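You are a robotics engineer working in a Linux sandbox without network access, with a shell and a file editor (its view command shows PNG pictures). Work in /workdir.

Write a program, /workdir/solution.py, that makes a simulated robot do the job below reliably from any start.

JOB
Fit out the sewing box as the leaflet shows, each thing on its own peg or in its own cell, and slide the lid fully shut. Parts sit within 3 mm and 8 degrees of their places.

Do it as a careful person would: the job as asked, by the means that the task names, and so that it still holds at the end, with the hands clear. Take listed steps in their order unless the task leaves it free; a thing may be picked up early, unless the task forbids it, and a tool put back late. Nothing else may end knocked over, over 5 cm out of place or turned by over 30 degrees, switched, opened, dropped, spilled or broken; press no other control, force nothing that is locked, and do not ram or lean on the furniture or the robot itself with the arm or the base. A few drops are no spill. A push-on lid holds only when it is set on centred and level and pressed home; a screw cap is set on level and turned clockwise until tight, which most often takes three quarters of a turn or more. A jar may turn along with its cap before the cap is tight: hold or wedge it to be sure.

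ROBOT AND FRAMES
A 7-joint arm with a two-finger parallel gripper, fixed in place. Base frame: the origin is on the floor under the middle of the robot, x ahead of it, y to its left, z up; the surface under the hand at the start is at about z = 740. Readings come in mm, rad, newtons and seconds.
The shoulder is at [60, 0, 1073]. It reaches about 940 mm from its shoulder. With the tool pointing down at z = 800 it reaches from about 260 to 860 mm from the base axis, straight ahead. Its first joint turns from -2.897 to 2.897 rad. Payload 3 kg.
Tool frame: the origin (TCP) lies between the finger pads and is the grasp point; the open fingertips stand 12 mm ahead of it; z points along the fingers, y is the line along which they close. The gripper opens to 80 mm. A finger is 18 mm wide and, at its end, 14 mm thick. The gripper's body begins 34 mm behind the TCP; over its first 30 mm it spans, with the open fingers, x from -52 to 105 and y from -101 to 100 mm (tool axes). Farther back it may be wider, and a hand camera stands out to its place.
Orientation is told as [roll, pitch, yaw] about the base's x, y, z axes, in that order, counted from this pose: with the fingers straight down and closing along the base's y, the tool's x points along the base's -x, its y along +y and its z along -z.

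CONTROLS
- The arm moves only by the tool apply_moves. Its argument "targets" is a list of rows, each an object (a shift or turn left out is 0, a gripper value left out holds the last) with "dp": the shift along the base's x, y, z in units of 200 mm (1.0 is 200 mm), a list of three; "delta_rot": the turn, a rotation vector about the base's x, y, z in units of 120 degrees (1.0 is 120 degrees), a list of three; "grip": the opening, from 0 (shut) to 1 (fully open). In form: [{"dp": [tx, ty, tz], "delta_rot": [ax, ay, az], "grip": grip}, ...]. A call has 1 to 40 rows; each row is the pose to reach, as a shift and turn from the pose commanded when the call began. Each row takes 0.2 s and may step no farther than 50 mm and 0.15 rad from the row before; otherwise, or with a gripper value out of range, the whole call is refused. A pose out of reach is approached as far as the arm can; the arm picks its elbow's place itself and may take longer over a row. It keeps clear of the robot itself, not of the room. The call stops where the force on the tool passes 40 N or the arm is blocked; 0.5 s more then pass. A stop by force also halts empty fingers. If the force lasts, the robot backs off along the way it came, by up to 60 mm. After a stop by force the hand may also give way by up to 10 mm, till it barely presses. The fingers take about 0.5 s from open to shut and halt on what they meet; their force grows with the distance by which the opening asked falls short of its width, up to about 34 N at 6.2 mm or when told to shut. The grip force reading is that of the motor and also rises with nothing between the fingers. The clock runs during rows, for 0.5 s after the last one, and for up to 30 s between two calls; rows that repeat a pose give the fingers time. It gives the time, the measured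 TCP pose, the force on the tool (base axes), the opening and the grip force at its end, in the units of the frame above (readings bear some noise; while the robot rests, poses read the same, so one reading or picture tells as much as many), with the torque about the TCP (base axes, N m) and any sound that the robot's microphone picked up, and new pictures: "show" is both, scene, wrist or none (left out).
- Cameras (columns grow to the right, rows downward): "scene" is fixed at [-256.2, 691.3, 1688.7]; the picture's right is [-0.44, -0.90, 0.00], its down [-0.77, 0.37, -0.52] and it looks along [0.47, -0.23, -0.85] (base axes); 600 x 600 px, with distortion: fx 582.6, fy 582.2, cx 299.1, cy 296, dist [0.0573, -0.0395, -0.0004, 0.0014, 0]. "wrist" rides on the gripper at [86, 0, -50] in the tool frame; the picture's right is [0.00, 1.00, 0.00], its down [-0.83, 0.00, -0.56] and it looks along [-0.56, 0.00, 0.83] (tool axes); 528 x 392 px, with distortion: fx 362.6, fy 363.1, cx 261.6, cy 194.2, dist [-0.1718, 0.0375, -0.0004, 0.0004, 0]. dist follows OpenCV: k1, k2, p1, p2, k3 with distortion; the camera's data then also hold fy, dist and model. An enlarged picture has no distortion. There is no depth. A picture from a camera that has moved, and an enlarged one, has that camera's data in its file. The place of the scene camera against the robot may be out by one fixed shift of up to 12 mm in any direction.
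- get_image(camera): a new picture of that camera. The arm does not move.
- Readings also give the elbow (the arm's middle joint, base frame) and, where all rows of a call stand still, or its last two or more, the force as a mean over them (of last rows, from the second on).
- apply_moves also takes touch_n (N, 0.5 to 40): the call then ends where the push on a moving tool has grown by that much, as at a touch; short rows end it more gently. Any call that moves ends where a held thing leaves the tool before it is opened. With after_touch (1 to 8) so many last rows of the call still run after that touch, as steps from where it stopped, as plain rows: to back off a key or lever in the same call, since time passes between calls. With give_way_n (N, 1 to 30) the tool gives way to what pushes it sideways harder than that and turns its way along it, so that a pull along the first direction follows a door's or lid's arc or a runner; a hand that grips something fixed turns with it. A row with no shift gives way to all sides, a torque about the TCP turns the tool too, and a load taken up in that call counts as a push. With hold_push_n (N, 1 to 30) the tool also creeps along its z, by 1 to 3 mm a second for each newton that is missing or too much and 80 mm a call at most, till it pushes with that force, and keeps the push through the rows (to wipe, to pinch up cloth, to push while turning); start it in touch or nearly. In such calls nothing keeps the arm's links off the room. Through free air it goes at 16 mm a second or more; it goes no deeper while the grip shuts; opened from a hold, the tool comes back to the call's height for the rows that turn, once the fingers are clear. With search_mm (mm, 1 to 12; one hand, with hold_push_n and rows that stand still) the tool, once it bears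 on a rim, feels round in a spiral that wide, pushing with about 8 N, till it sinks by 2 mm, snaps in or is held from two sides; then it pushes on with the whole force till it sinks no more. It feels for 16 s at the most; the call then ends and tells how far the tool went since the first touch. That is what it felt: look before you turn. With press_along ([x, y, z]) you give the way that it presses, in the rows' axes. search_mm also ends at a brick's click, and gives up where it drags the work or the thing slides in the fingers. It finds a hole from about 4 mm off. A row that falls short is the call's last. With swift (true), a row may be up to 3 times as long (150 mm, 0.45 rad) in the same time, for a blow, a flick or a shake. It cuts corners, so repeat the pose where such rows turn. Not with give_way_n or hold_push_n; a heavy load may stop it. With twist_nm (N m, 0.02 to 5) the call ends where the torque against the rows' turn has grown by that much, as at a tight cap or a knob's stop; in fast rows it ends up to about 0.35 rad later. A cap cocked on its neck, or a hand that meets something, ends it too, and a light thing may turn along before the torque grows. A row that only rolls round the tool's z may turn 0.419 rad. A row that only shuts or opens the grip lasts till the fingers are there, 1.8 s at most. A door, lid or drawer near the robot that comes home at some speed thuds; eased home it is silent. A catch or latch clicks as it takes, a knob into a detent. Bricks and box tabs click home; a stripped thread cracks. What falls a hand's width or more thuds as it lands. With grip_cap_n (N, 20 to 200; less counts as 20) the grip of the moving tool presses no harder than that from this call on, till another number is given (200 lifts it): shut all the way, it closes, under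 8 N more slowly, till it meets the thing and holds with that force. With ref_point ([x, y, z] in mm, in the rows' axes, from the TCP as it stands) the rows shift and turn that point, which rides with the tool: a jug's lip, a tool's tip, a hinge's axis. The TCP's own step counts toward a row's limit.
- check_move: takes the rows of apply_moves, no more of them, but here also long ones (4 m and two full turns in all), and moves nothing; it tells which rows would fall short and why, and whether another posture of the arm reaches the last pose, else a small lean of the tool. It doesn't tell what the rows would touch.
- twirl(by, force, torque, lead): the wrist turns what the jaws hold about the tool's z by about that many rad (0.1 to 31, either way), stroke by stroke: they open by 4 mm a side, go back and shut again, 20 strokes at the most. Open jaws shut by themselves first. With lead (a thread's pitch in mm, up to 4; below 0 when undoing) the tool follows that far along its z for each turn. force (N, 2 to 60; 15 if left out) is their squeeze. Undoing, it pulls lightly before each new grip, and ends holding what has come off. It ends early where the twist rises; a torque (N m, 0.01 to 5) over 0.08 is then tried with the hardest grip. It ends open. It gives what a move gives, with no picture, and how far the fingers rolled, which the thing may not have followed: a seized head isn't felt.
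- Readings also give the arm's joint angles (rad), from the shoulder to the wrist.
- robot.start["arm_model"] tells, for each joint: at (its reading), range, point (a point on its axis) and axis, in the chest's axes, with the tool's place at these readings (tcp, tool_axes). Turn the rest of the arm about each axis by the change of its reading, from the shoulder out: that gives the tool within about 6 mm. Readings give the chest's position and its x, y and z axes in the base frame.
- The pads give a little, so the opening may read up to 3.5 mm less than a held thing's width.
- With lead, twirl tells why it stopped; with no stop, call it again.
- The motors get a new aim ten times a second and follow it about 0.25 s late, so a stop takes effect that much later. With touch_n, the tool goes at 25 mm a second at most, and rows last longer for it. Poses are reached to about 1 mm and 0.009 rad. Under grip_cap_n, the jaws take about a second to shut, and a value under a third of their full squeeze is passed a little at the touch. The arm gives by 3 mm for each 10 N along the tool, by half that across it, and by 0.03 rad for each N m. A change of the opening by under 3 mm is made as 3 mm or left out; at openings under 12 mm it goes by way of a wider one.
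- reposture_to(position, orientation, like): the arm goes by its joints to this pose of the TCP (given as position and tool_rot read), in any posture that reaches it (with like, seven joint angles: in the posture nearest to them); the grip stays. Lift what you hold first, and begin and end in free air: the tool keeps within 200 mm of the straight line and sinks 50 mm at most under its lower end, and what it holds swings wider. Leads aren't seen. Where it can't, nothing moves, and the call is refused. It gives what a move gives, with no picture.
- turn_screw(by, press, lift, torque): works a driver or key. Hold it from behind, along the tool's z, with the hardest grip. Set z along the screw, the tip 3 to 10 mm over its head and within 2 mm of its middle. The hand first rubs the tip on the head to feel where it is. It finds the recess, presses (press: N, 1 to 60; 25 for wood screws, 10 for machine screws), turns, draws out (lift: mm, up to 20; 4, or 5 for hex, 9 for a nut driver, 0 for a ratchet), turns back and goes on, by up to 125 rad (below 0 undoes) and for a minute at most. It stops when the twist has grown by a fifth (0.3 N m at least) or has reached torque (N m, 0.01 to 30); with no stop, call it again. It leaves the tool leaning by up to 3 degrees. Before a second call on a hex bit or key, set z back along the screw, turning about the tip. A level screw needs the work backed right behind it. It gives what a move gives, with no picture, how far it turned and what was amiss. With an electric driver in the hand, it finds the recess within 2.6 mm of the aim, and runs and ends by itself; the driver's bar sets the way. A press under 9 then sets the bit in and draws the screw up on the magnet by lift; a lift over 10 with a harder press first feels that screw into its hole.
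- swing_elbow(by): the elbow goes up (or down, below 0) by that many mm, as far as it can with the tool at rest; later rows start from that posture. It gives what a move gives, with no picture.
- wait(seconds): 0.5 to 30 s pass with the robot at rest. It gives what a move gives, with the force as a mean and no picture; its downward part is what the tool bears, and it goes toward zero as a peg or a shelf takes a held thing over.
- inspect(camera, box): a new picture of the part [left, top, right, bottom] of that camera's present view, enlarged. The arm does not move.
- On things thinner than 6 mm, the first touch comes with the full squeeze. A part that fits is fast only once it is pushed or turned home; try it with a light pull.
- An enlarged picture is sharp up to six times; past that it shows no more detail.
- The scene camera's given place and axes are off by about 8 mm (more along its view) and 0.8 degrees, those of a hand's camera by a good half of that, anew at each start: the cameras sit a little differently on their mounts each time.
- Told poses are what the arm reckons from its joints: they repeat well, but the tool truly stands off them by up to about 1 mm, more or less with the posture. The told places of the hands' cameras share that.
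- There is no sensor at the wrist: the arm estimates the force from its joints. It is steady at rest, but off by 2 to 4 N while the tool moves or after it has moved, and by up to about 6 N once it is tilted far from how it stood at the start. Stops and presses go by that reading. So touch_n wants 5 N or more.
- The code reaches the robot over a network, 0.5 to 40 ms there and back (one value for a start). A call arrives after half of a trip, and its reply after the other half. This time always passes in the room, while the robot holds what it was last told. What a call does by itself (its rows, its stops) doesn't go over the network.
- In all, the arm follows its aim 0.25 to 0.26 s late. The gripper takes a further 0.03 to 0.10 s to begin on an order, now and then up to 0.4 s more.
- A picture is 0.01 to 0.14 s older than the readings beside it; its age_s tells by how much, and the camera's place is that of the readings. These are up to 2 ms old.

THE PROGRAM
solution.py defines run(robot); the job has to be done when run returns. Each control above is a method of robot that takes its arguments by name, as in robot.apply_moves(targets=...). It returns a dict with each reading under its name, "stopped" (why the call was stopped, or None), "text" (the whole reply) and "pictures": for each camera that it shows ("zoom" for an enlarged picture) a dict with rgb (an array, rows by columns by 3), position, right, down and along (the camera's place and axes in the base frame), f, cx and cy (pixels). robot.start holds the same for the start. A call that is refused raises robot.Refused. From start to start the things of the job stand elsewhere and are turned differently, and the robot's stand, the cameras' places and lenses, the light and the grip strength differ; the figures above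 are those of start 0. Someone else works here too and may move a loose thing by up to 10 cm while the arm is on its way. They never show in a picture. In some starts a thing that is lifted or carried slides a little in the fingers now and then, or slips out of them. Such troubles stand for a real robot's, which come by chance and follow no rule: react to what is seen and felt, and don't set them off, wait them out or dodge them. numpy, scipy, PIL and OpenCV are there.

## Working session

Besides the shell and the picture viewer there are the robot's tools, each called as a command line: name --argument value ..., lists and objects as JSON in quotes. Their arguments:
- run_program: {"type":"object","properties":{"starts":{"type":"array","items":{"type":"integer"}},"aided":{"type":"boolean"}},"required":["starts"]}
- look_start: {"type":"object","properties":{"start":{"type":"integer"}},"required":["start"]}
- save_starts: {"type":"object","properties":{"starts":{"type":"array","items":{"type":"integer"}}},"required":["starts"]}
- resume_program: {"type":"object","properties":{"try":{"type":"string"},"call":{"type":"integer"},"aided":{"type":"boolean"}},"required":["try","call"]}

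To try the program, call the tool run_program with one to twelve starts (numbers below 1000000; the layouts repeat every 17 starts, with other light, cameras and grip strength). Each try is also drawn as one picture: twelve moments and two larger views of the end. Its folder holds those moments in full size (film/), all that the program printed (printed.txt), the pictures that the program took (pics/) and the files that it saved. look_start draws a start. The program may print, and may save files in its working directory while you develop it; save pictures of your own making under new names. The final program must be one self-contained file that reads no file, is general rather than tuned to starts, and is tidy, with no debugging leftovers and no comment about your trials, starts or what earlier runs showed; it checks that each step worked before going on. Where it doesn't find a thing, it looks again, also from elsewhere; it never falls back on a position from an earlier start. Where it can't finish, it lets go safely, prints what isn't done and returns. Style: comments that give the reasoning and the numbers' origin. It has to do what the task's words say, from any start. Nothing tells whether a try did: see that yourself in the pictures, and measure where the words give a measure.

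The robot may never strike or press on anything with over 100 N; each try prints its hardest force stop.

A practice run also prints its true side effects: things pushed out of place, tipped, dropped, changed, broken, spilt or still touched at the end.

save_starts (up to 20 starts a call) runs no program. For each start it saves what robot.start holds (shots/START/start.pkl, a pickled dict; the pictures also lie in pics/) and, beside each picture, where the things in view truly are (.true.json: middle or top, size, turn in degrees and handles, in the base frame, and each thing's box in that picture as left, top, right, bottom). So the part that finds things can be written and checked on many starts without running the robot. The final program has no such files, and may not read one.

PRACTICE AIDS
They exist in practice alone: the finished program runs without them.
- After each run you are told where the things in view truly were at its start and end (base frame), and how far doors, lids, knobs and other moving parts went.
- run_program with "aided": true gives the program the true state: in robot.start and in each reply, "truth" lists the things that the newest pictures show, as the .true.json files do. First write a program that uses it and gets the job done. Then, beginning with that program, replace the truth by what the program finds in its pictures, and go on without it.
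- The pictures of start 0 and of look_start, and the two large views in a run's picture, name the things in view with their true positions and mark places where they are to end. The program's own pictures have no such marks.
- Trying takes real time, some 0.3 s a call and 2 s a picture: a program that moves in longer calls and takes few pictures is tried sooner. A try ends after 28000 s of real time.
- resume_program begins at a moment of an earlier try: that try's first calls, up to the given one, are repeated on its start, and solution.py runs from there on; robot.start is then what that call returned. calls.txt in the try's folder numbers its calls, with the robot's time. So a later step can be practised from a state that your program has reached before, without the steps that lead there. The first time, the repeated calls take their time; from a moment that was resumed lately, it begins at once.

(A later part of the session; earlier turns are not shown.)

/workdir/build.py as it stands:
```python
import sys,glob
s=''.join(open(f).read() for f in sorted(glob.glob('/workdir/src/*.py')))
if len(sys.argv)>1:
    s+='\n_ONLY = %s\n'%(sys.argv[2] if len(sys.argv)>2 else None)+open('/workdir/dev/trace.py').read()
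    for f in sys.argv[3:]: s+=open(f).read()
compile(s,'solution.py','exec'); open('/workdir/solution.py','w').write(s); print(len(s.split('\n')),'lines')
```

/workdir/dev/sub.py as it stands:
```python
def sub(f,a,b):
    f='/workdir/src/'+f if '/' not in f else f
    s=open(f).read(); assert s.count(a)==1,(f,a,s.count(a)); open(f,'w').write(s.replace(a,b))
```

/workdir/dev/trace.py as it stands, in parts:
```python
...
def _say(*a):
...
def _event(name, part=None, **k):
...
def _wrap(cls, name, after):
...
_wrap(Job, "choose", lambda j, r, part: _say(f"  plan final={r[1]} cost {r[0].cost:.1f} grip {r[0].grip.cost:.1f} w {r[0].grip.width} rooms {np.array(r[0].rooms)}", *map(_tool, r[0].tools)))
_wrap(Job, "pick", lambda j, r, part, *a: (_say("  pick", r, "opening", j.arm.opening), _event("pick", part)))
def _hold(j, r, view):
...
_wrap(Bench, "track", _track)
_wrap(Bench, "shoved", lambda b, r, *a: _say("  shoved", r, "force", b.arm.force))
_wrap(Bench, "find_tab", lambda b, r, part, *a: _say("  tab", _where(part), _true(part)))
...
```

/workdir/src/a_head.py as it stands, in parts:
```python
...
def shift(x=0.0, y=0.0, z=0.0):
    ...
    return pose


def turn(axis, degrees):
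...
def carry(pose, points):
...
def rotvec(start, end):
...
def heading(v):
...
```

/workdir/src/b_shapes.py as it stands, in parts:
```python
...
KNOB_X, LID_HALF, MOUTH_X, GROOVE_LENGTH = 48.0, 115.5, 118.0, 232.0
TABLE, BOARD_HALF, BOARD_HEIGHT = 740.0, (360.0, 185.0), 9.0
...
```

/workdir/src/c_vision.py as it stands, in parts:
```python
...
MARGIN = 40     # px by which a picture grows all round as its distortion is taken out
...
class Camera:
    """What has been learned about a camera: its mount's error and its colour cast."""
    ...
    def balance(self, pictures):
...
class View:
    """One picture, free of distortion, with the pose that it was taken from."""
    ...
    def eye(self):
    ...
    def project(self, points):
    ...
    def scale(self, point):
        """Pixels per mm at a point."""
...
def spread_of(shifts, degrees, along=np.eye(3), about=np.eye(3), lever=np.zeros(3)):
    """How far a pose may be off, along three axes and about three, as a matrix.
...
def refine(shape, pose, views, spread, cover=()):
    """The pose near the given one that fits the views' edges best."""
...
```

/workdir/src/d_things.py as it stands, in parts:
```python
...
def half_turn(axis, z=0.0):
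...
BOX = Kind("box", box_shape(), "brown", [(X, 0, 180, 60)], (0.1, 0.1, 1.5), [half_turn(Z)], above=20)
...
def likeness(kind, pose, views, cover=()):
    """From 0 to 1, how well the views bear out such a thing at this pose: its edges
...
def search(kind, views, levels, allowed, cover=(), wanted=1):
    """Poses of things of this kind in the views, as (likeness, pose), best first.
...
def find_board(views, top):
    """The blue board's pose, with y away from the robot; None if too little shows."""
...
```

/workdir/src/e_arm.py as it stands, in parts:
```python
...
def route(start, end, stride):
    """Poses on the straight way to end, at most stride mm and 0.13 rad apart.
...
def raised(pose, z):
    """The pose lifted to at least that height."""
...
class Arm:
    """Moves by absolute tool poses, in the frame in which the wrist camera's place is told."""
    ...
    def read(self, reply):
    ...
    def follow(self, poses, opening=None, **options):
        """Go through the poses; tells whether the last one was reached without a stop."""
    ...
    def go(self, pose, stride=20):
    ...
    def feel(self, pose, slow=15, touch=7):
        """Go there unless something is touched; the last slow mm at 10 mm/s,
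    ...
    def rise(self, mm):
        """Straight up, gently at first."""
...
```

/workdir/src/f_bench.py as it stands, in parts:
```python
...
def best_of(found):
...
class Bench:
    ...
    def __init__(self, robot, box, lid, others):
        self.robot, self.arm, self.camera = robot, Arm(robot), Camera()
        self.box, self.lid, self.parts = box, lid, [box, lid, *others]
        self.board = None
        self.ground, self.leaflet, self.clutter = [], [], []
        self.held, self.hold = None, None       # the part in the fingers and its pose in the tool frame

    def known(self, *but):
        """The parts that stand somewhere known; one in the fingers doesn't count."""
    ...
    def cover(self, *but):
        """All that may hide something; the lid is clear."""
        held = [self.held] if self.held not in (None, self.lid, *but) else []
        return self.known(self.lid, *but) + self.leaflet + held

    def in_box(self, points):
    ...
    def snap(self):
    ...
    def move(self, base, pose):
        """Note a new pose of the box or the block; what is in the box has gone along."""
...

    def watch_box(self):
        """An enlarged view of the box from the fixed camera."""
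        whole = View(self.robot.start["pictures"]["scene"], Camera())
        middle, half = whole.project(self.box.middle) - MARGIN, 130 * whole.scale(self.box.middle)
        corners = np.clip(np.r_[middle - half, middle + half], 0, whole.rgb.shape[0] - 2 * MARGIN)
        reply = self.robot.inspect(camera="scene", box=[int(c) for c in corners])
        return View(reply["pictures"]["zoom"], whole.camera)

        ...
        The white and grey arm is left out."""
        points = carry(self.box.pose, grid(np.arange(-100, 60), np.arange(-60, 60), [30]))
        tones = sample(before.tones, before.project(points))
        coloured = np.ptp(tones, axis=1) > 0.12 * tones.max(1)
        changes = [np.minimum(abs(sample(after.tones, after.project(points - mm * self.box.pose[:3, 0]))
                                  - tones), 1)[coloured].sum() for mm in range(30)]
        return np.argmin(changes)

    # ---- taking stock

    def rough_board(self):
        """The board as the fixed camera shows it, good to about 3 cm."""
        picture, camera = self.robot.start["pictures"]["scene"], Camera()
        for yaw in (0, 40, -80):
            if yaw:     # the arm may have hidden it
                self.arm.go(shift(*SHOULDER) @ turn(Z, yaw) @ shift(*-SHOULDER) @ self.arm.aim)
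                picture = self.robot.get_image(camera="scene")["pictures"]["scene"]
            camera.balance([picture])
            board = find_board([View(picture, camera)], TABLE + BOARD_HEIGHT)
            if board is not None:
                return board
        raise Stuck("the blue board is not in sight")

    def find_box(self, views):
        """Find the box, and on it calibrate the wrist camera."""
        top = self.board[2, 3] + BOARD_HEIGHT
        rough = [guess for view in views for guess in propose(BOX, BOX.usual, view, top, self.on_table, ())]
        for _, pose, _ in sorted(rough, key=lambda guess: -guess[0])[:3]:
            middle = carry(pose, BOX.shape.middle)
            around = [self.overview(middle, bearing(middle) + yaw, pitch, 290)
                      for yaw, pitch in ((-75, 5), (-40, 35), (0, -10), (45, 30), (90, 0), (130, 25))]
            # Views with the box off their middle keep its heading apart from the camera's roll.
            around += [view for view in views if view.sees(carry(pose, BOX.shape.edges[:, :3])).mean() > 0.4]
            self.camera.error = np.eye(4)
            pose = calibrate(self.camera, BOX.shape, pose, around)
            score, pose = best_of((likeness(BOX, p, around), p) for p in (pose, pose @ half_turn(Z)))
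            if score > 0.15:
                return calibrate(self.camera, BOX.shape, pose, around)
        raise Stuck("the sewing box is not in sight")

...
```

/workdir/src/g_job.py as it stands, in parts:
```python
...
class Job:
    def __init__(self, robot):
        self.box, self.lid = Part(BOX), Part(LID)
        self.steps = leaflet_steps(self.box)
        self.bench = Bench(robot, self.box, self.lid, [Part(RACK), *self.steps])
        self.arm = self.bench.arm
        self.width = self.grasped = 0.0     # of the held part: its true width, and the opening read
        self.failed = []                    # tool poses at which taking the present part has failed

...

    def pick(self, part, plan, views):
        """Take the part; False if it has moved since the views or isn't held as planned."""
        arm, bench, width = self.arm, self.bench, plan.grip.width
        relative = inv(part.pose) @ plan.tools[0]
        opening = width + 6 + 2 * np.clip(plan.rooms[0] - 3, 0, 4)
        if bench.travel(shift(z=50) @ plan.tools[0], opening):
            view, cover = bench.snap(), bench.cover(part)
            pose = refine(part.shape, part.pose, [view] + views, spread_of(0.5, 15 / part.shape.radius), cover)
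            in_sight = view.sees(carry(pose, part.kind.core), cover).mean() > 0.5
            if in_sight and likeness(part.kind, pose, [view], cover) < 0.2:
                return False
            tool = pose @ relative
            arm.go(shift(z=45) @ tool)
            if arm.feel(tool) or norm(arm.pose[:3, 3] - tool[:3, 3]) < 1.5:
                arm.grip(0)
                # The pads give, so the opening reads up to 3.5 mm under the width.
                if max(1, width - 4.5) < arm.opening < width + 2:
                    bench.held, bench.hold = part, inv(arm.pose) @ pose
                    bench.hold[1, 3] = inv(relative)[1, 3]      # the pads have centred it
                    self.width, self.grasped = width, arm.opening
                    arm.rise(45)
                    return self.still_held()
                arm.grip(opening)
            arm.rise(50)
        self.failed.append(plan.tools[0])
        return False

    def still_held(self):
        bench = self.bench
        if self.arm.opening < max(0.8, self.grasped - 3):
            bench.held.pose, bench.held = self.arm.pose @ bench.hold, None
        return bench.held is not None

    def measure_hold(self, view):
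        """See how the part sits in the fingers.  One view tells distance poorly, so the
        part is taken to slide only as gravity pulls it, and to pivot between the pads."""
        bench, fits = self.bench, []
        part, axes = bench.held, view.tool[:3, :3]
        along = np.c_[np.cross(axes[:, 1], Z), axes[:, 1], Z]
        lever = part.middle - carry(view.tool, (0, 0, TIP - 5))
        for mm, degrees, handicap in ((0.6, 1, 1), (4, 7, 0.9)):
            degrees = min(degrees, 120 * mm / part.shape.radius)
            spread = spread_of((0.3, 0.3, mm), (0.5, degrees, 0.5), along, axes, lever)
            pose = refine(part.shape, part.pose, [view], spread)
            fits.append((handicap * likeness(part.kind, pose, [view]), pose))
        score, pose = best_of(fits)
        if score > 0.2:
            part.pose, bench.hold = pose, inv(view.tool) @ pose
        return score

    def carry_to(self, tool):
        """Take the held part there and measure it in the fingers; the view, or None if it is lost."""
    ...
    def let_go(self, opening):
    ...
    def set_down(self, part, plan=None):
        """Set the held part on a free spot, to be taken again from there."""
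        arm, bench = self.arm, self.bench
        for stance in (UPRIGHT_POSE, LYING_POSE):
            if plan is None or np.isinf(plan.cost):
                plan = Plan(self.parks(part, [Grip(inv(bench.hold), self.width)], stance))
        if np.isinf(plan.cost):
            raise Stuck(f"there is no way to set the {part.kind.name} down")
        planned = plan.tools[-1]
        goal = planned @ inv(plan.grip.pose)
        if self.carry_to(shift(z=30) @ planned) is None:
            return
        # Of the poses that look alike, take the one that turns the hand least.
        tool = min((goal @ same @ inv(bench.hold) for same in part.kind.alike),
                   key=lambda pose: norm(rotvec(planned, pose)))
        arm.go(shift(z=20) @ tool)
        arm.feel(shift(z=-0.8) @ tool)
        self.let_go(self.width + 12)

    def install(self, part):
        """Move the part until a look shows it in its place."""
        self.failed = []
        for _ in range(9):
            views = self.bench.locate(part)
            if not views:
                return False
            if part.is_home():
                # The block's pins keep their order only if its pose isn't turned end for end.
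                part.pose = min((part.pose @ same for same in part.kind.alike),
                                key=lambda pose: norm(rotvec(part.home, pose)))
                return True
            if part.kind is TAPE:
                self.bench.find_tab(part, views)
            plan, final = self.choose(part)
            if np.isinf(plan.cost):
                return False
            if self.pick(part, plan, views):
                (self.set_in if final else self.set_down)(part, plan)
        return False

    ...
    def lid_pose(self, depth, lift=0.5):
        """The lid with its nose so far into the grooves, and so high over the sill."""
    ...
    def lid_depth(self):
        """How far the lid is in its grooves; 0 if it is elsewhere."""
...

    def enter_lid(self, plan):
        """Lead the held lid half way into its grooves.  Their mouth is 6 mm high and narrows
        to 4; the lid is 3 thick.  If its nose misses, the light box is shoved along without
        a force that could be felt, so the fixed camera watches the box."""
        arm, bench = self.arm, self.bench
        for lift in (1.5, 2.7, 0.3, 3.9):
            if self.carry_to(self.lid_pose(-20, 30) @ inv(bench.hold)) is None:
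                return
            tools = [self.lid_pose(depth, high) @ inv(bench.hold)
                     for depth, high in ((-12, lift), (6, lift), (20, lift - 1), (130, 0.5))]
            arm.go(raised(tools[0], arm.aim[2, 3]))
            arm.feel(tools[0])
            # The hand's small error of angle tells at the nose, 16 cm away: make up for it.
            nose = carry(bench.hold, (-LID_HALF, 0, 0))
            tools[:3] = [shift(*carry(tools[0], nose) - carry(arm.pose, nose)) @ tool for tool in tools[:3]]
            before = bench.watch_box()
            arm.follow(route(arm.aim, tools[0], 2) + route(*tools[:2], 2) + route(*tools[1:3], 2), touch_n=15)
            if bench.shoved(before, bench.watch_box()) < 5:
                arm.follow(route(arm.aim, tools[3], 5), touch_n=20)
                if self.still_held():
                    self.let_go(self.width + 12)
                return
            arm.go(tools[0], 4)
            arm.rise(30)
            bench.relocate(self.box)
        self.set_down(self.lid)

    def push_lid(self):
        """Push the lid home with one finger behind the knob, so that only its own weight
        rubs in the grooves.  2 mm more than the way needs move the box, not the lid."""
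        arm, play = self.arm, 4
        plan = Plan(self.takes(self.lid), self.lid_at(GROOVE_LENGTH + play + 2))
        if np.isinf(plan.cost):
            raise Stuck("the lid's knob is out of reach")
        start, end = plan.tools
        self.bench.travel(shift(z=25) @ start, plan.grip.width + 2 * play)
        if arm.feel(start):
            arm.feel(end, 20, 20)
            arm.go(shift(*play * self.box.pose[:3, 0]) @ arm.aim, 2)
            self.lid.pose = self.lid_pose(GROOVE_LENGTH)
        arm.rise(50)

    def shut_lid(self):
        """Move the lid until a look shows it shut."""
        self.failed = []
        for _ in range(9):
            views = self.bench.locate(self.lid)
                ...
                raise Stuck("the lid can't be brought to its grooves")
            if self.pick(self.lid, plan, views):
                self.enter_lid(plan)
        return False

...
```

```bash
cd /workdir/dev && cat > p3.py <<'E'
from sub import sub
import re
s=open('/workdir/src/f_bench.py').read()
a=s.index('    def watch_box(self):'); b=s.index('    # ---- taking stock')
s=s[:a]+'''    def watch_box(self, before=None):
        """The box's pose as the fixed camera shows it.  That camera is off by a centimetre
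        or two, so only the change since an earlier such pose counts: the box is moved by that."""
        whole = View(self.robot.start["pictures"]["scene"], self.scene)
        middle, half = whole.project(self.box.middle) - MARGIN, 160 * whole.scale(self.box.middle)
        corners = np.clip(np.r_[middle - half, middle + half], 0, whole.rgb.shape[0] - 2 * MARGIN)
        reply = self.robot.inspect(camera="scene", box=[int(c) for c in corners])
        views = [View(reply["pictures"]["zoom"], self.scene)]
        if before is None:
            found = search(BOX, views, [self.box.pose[2, 3]], self.on_table)
            pose = found[0][1] if found else self.box.pose
            return pose @ half_turn(Z) if pose[:3, 0] @ self.box.pose[:3, 0] < 0 else pose
        poses = [refine(BOX.shape, before @ shift(-x), views, spread_of((4, 4, 0.05), (0.02, 0.02, 1)))
                 for x in (0, 10, 20, 30)]
        score, pose = best_of((likeness(BOX, pose, views), pose) for pose in poses)
        if score < 0.15:
            return before
        self.move(self.box, self.box.pose @ inv(before) @ pose)
        return pose

'''+s[b:]
open('/workdir/src/f_bench.py','w').write(s)
sub('f_bench.py','''        self.robot, self.arm, self.camera = robot, Arm(robot), Camera()
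''','''        self.robot, self.arm, self.camera, self.scene = robot, Arm(robot), Camera(), Camera()
''')
sub('f_bench.py','''        picture, camera = self.robot.start["pictures"]["scene"], Camera()
''','''        picture = self.robot.start["pictures"]["scene"]
''')
sub('f_bench.py','''            camera.balance([picture])
            board = find_board([View(picture, camera)], TABLE + BOARD_HEIGHT)''','''            self.scene.balance([picture])
            board = find_board([View(picture, self.scene)], TABLE + BOARD_HEIGHT)''')
sub('f_bench.py','''        """All that may hide something; the lid is clear."""
        held = [self.held] if self.held not in (None, self.lid, *but) else []
        return self.known(self.lid, *but) + self.leaflet + held
''','''        """All that may hide something; the lid is milky enough to count."""
        return self.known(*but) + self.leaflet + [self.held] * (self.held not in (None, *but))
''')
s=open('/workdir/src/g_job.py').read()
a=s.index('    def enter_lid(self, plan):'); b=s.index('    def push_lid(self):')
s=s[:a]+'''    def tare_lid(self):
        """The lid's nose is out of the picture, 16 cm from the knob, where the fit's least
        bias would be millimetres.  So learn that bias while the held lid still lies flat."""
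        bench, pose = self.bench, self.arm.pose @ self.bench.hold
        flat = shift(*pose[:2, 3], self.box.pose[2, 3]) @ turn(Z, heading(pose[:3, 0]))
        if abs(pose[2, 3] - flat[2, 3]) < 2.5 and norm(rotvec(pose, flat)) < 0.03:
            pose = flat
        view = bench.snap()
        self.measure_hold(view)
        self.bias = inv(pose) @ self.lid.pose
        bench.hold = inv(view.tool) @ pose

    def enter_lid(self):
        """Lead the held lid half way into its grooves.  Their mouth is 6 mm high and narrows
        to 4; the lid is 3 thick.  If its nose misses, the light box is shoved along without
        a force that could be felt, so the fixed camera watches the box."""
        arm, bench, lift = self.arm, self.bench, 1.4
        for _ in range(4):
            if self.carry_to(self.lid_pose(-20, 25) @ inv(bench.hold)) is None:
                return
            tool = self.lid_pose(-10, lift) @ inv(bench.hold)
            arm.go(raised(tool, arm.aim[2, 3]))
            arm.feel(tool)
            # The hand's own small error of angle tells at the nose too: make up for it.
            nose = carry(bench.hold, (-LID_HALF, 0, 0))
            amends, seen = shift(*carry(tool, nose) - carry(arm.pose, nose)), bench.watch_box()
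            for stage in ([(-8, lift), (4, lift), (16, lift - 0.9)], [(45, lift - 0.9)]):
                tools = [arm.aim] + [amends @ self.lid_pose(*step) @ inv(bench.hold) for step in stage]
                arm.follow([pose for a, b in itertools.pairwise(tools) for pose in route(a, b, 2)], touch_n=15)
                seen = bench.watch_box(seen)
                self.lid.pose = arm.pose @ bench.hold
                if self.lid_depth() < stage[-1][0] - 5:
                    break
            depth = self.lid_depth()
            if depth > 25:
                arm.follow(route(arm.aim, self.lid_pose(130) @ inv(bench.hold), 5), touch_n=20)
                if self.still_held():
                    self.let_go(self.width + 12)
                return
            # Stuck at once, it was under the sill; stuck later, it was against the grooves' lips.
            lift += 1.5 if depth < 2 else -1.5
            arm.go(amends @ self.lid_pose(-12, 1) @ inv(bench.hold), 3)
            if not self.still_held():
                return
        self.set_down(self.lid)

'''+s[b:]
open('/workdir/src/g_job.py','w').write(s)
sub('g_job.py','''            if self.pick(self.lid, plan, views):
                self.enter_lid(plan)
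''','''            if self.grasp(self.lid, plan, views):
                self.tare_lid()
                if self.lift():
                    self.enter_lid()
''')
sub('g_job.py','''            if self.pick(part, plan, views):
''','''            if self.grasp(part, plan, views) and self.lift():
''')
sub('g_job.py','''    def pick(self, part, plan, views):
        """Take the part; False if it has moved since the views or isn't held as planned."""''','''    def grasp(self, part, plan, views):
        """Grip the part; False if it has moved since the views or isn't held as planned."""''')
sub('g_job.py','''                    self.width, self.grasped = width, arm.opening
                    arm.rise(45)
                    return self.still_held()
''','''                    self.width, self.grasped, self.bias = width, arm.opening, np.eye(4)
                    return True
''')
sub('g_job.py','''    def still_held(self):''','''    def lift(self):
        self.arm.rise(45)
        return self.still_held()

    def still_held(self):''')
sub('g_job.py','''        self.failed = []                    # tool''','''        self.bias = np.eye(4)               # by which the picture misplaces the held part
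        self.failed = []                    # tool''')
sub('g_job.py','''            spread = spread_of((0.3, 0.3, mm), (0.5, degrees, 0.5), along, axes, lever)
            pose = refine(part.shape, part.pose, [view], spread)
            fits.append((handicap * likeness(part.kind, pose, [view]), pose))
''','''            sag = 2 if part is self.lid else 0.5
            spread = spread_of((0.3, 0.3, mm), (sag, degrees, 0.5), along, axes, lever)
            pose = refine(part.shape, part.pose @ self.bias, [view], spread)
            fits.append((handicap * likeness(part.kind, pose, [view]), pose @ inv(self.bias)))
''')
sub('g_job.py','''        if score > 0.2:
            part.pose, bench.hold''','''        if score > 0.15:
            part.pose, bench.hold''')
sub('g_job.py','''        if self.carry_to(shift(z=30) @ planned) is None:''','''        if self.carry_to(shift(z=25 + part.shape.radius / 3) @ planned) is None:''')
sub('g_job.py','''        arm.go(shift(z=20) @ tool)
        arm.feel(shift(z=-0.8) @ tool)
''','''        arm.feel(raised(tool, arm.aim[2, 3]), 0)
        arm.feel(shift(z=-0.8) @ tool)
''')
sub('/workdir/dev/trace.py','''_wrap(Job, "pick", lambda j, r, part, *a: (_say("  pick", r, "opening", j.arm.opening), _event("pick", part)))''','''_wrap(Job, "grasp", lambda j, r, part, *a: (_say("  grasp", r, "opening", j.arm.opening), _event("pick", part)))''')
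sub('/workdir/dev/trace.py','''_wrap(Bench, "shoved", lambda b, r, *a: _say("  shoved", r, "force", b.arm.force))''','''_wrap(Bench, "watch_box", lambda b, r, *a: _say("  watch", (inv(a[0]) @ r)[:3, 3] if a else r[:3, 3] - b.box.pose[:3, 3], "force", b.arm.force))''')
E
python3 p3.py && cd .. && python3 build.py dev '[]' && OMP_NUM_THREADS=1 python3 -c "import solution"
```

```text
2050 lines
```

run_program --starts '[0,5,16]'

```text
start 0: the program ran to its end; ended at 146 s after 75 calls; force stops 0; side effects: none; picture: runs/014_start0/film.png
truly, at the start (base frame, mm): walnut sewing box middle [352.0, 571.0, 778.0], turned -45.0 degrees; long divider middle [45.0, 808.0, 757.0], turned -136.0 degrees; short divider middle [147.0, 719.0, 772.0], turned 45.0 degrees; short divider middle [183.0, 684.0, 772.0], turned 45.0 degrees; pink silk reel middle [584.0, 426.0, 766.0], turned -177.0 degrees; orange silk reel middle [483.0, 467.0, 766.0], turned 160.0 degrees; green silk reel middle [521.0, 532.0, 766.0], turned 132.0 degrees; purple silk reel middle [556.0, 488.0, 766.0], turned 133.0 degrees; brass thimble middle [694.0, 485.0, 750.0], turned -154.0 degrees; bobbin block middle [44.0, 526.0, 763.0], turned -111.0 degrees; cream bobbin middle [477.0, 342.0, 755.0], turned -30.0 degrees; cream bobbin middle [364.0, 229.0, 755.0], turned -158.0 degrees; cream bobbin middle [277.0, 282.0, 755.0], turned 14.0 degrees; cream bobbin middle [321.0, 257.0, 755.0], turned 167.0 degrees; red pincushion middle [-68.0, 618.0, 767.0], turned -21.0 degrees; round tape measure middle [465.0, 176.0, 758.0], turned 50.0 degrees
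truly, at the end (base frame, mm): walnut sewing box middle [350.0, 570.0, 778.0], turned -45.0 degrees; long divider middle [45.0, 808.0, 757.0], turned -136.0 degrees; short divider middle [147.0, 719.0, 772.0], turned 45.0 degrees; short divider middle [183.0, 684.0, 772.0], turned 45.0 degrees; pink silk reel middle [584.0, 426.0, 766.0], turned -177.0 degrees; orange silk reel middle [483.0, 467.0, 766.0], turned 160.0 degrees; green silk reel middle [521.0, 532.0, 766.0], turned 132.0 degrees; purple silk reel middle [556.0, 488.0, 766.0], turned 133.0 degrees; brass thimble middle [694.0, 485.0, 750.0], turned -154.0 degrees; bobbin block middle [44.0, 526.0, 763.0], turned -111.0 degrees; cream bobbin middle [477.0, 342.0, 755.0], turned -30.0 degrees; cream bobbin middle [364.0, 229.0, 755.0], turned -158.0 degrees; cream bobbin middle [277.0, 282.0, 755.0], turned 14.0 degrees; cream bobbin middle [321.0, 257.0, 755.0], turned 167.0 degrees; red pincushion middle [-68.0, 618.0, 767.0], turned -21.0 degrees; round tape measure middle [465.0, 176.0, 758.0], turned 50.0 degrees
Done: all parts are in place and the lid is shut.

start 5: the program ran to its end; ended at 150 s after 80 calls; force stops 0; side effects: none; picture: runs/014_start5/film.png
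truly, at the start (base frame, mm): walnut sewing box middle [385.0, 606.0, 778.0], turned -53.0 degrees; long divider middle [117.0, 750.0, 772.0], turned 45.0 degrees; short divider middle [151.0, 716.0, 772.0], turned 45.0 degrees; short divider middle [186.0, 681.0, 772.0], turned 45.0 degrees; pink silk reel middle [633.0, 357.0, 766.0], turned 124.0 degrees; orange silk reel middle [599.0, 500.0, 752.0], turned 139.0 degrees; green silk reel middle [424.0, 426.0, 766.0], turned -123.0 degrees; purple silk reel middle [486.0, 407.0, 766.0], turned -97.0 degrees; brass thimble middle [688.0, 466.0, 750.0], turned 80.0 degrees; bobbin block middle [134.0, 579.0, 763.0], turned -126.0 degrees; cream bobbin middle [270.0, 272.0, 755.0], turned -120.0 degrees; cream bobbin middle [407.0, 376.0, 755.0], turned -18.0 degrees; cream bobbin middle [328.0, 226.0, 755.0], turned -127.0 degrees; cream bobbin middle [338.0, 337.0, 755.0], turned -65.0 degrees; red pincushion middle [10.0, 552.0, 767.0], turned -98.0 degrees; round tape measure middle [425.0, 250.0, 758.0], turned 148.0 degrees
truly, at the end (base frame, mm): walnut sewing box middle [385.0, 606.0, 778.0], turned -54.0 degrees; long divider middle [117.0, 750.0, 772.0], turned 45.0 degrees; short divider middle [151.0, 716.0, 772.0], turned 45.0 degrees; short divider middle [186.0, 681.0, 772.0], turned 45.0 degrees; pink silk reel middle [633.0, 357.0, 766.0], turned 124.0 degrees; orange silk reel middle [599.0, 500.0, 752.0], turned 139.0 degrees; green silk reel middle [424.0, 426.0, 766.0], turned -122.0 degrees; purple silk reel middle [486.0, 407.0, 766.0], turned -97.0 degrees; brass thimble middle [688.0, 466.0, 750.0], turned 80.0 degrees; bobbin block middle [134.0, 579.0, 763.0], turned -126.0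 degrees; cream bobbin middle [270.0, 272.0, 755.0], turned -119.0 degrees; cream bobbin middle [407.0, 376.0, 755.0], turned -17.0 degrees; cream bobbin middle [328.0, 226.0, 755.0], turned -127.0 degrees; cream bobbin middle [338.0, 337.0, 755.0], turned -65.0 degrees; red pincushion middle [10.0, 552.0, 767.0], turned -98.0 degrees; round tape measure middle [425.0, 250.0, 758.0], turned 148.0 degrees
Done: all parts are in place and the lid is shut.

start 16: the program ran to its end; ended at 156 s after 84 calls; force stops 0; side effects: none; picture: runs/014_start16/film.png
truly, at the start (base frame, mm): walnut sewing box middle [528.0, 588.0, 778.0], turned -59.0 degrees; long divider middle [258.0, 750.0, 772.0], turned 45.0 degrees; short divider middle [292.0, 716.0, 772.0], turned 45.0 degrees; short divider middle [327.0, 681.0, 772.0], turned 45.0 degrees; pink silk reel middle [718.0, 521.0, 757.0], turned 114.0 degrees; orange silk reel middle [762.0, 476.0, 752.0], turned -45.0 degrees; green silk reel middle [642.0, 468.0, 766.0], turned -168.0 degrees; purple silk reel middle [788.0, 451.0, 752.0], turned 138.0 degrees; brass thimble middle [798.0, 365.0, 759.0], turned -85.0 degrees; bobbin block middle [245.0, 568.0, 763.0], turned 153.0 degrees; cream bobbin middle [466.0, 271.0, 755.0], turned -33.0 degrees; cream bobbin middle [561.0, 233.0, 755.0], turned 166.0 degrees; cream bobbin middle [415.0, 242.0, 749.0], turned 129.0 degrees; cream bobbin middle [503.0, 288.0, 755.0], turned -38.0 degrees; red pincushion middle [87.0, 801.0, 758.0], turned 142.0 degrees; round tape measure middle [588.0, 144.0, 757.0], turned -166.0 degrees
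truly, at the end (base frame, mm): walnut sewing box middle [527.0, 588.0, 778.0], turned -59.0 degrees; long divider middle [258.0, 750.0, 772.0], turned 45.0 degrees; short divider middle [292.0, 716.0, 772.0], turned 45.0 degrees; short divider middle [327.0, 681.0, 772.0], turned 45.0 degrees; pink silk reel middle [718.0, 521.0, 757.0], turned 114.0 degrees; orange silk reel middle [762.0, 476.0, 752.0], turned -45.0 degrees; green silk reel middle [642.0, 468.0, 766.0], turned -168.0 degrees; purple silk reel middle [788.0, 451.0, 752.0], turned 138.0 degrees; brass thimble middle [798.0, 365.0, 759.0], turned -85.0 degrees; bobbin block middle [245.0, 568.0, 763.0], turned 153.0 degrees; cream bobbin middle [466.0, 271.0, 755.0], turned -33.0 degrees; cream bobbin middle [561.0, 233.0, 755.0], turned 166.0 degrees; cream bobbin middle [415.0, 242.0, 749.0], turned 129.0 degrees; cream bobbin middle [503.0, 289.0, 755.0], turned -38.0 degrees; red pincushion middle [87.0, 801.0, 758.0], turned 142.0 degrees; round tape measure middle [588.0, 144.0, 757.0], turned -166.0 degrees
Done: all parts are in place and the lid is shut.
```

```bash
cd /workdir && for s in 0 5 16; do echo == $s; cut -c1-200 runs/014_start$s/trace.txt; done
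```

```text
== 0
[63s p16] locate long divider find0.68 find0.66 find0.71 find0.81,0.81,0.80 fit0.37 find0.59 [-384.5  -46.5    8.8] tilt 0 yaw -136 
[63s p16] stock box [352.3 571.4 747.9] offset [ 0.8  0.4 -0.5]  leaflet 1 missing []
[79s p19] recheck  []
[86s p21] locate lid fit0.76 [   2.5 -183.3   12.7] tilt 0 yaw -45 
[86s p21]   lid depth 0.0 [-231.  -183.3  -49. ] [-0.  0. -0.]
[94s p22]   grasp True opening 23.0
[94s p23]   hold 0.65 moved [-0.1  0.1  1.2] turned [ 0.7 -0.  -0.2] 
[100s p24]   hold 0.37 moved [-0.2  0.1  0.4] turned [ 0.3 -0.   0. ] 
[104s p25]   watch [  7.  -13.1   5.8] force [-1.1 -0.3 -0.7]
[108s p26]   watch [-0.3 -0.5  0. ] force [-0.2 -0.5 -2.7]
[108s p26]   lid depth 15.8 [-15.8   0.4  -0.6] [-0.  -0.   0.5]
[112s p27]   watch [-0.2 -0.5  0. ] force [-0.7 -0.4 -1.9]
[112s p27]   lid depth 43.9 [-43.9   0.2  -0.4] [-0.1 -0.1  0.2]
[112s p27]   lid depth 43.9 [-43.9   0.2  -0.4] [-0.1 -0.1  0.2]
[117s p27]   let go off home  force [-0.5 -1.5 -2. ]
[124s p29]   track box True 0.59 [351.1 570.8 747.9] -44.9
[124s p29] locate lid fit0.76 [103.6  -0.1  61.4] tilt 0 yaw -45 
[124s p29]   lid depth 129.9 [-129.9   -0.1   -0.3] [0.  0.  0.3]
[145s p31] locate lid fit0.68 [ 2.2  0.2 60.7] tilt 0 yaw -45 
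[145s p31]   lid depth 231.3 [-231.3    0.2   -1. ] [0. 0. 0.]
[146s p31] end cpu 28s mem 262 MB
== 5
[62s p16] locate divider holder find0.56 find0.58 find0.62 find0.70,0.66,0.64 fit0.58 find0.58 [-228.3 -122.9    8.9] tilt 0 yaw 135 
[69s p18] locate pincushion fit0.47 find0.47 [-180.1 -333.8   17.7] tilt 0 yaw 0 
[69s p18] stock box [385.6 605.2 748.3] offset [ 0.3 -1.3 -0.7]  leaflet 1 missing []
[81s p21] recheck  []
[88s p23] locate lid fit0.68 [  42.2 -229.2   12.2] tilt 0 yaw -45 
[88s p23]   lid depth 0.0 [-191.3 -229.2  -49.5] [-0.  -0.1  8.4]
[97s p24]   grasp True opening 23.1
[97s p25]   hold 0.56 moved [0.  0.1 1.4] turned [ 0.9  0.2 -0.3] 
[102s p26]   hold 0.36 moved [-0.3  0.1  0.6] turned [ 0.5 -0.1  0.2] 
[105s p27]   watch [3.1 6.2 3.5] force [0.9 0.5 1.4]
[109s p28]   watch [-0.1 -0.2  0. ] force [ 1.2 -0.1 -0.3]
[109s p28]   lid depth 15.7 [-15.7   0.4  -0.7] [-0.1  0.1  0.2]
[114s p29]   watch [ 0.  -0.2 -0. ] force [ 3.  -0.3 -1.2]
[114s p29]   lid depth 44.9 [-44.9  -0.3  -0.5] [-0.   0.   0.1]
[114s p29]   lid depth 44.9 [-44.9  -0.3  -0.5] [-0.   0.   0.1]
[118s p29]   let go off home  force [2.4 0.  0.9]
[127s p31] locate lid fit0.62 [104.4   0.1  61.3] tilt 0 yaw -53 
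[127s p31]   lid depth 129.1 [-129.1    0.1   -0.4] [-0.  -0.1  0.2]
[148s p33] locate lid fit0.58 find0.58 [ 2.1  0.1 61.4] tilt 0 yaw -54 
[148s p33]   lid depth 231.4 [-231.4    0.1   -0.3] [-0.  -0.1  0. ]
[150s p33] end cpu 24s mem 242 MB
== 16
[65s p16] locate divider holder find0.57 find0.67 find0.63 find0.61 find0.78,0.76,0.74 fit0.63 [-231.5 -134.7    8.8] tilt 0 yaw 135 
[72s p18] locate bobbin fit0.16 find0.54 [ 237.9 -275.7   -0. ] tilt 90 yaw 129 
[78s p20] locate tape measure fit0.29 find0.71 [ 411.2 -178.3    7.4] tilt 24 yaw 2 
[78s p20] stock box [526.  587.4 748. ] offset [-0.7 -0.7 -0.8]  leaflet 1 missing []
[89s p23] recheck  []
[96s p25] locate lid fit0.70 [  47.9 -215.8   11.3] tilt 0 yaw -45 
[96s p25]   lid depth 0.0 [-185.6 -215.8  -50.4] [ 0.1 -0.2 13.7]
[104s p26]   grasp True opening 23.0
[104s p27]   hold 0.60 moved [-0.2  0.1  1. ] turned [ 0.8  0.4 -0. ] 
[109s p28]   hold 0.47 moved [-0.4  0.1  0.5] turned [0.4 0.1 0.2] 
[112s p29]   watch [-0.2 -2.6  5.5] force [-0.6  1.  -0.5]
[117s p30]   watch [-0.  -0.2  0. ] force [-0.1  0.  -1. ]
[117s p30]   lid depth 15.6 [-15.6   1.   -0.2] [-0.  -0.   0.1]
[121s p31]   watch [ 0.  -0.2  0. ] force [-2.1 -2.5 -3.3]
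[121s p31]   lid depth 45.2 [-45.2   0.8   0.1] [0.1 0.  0.1]
[121s p31]   lid depth 45.2 [-45.2   0.8   0.1] [0.1 0.  0.1]
[126s p31]   let go off home  force [-0.1 -1.3 -1.6]
[134s p33] locate lid fit0.71 [104.5  -0.1  61.1] tilt 0 yaw -59 
[134s p33]   lid depth 129.0 [-129.    -0.    -0.6] [ 0.1 -0.2  0.2]
[154s p35] locate lid fit0.65 [ 1.8 -0.3 60.7] tilt 0 yaw -59 
[154s p35]   lid depth 231.7 [-231.7   -0.2   -1. ] [ 0.1 -0.2 -0.1]
[156s p35] end cpu 25s mem 244 MB
```

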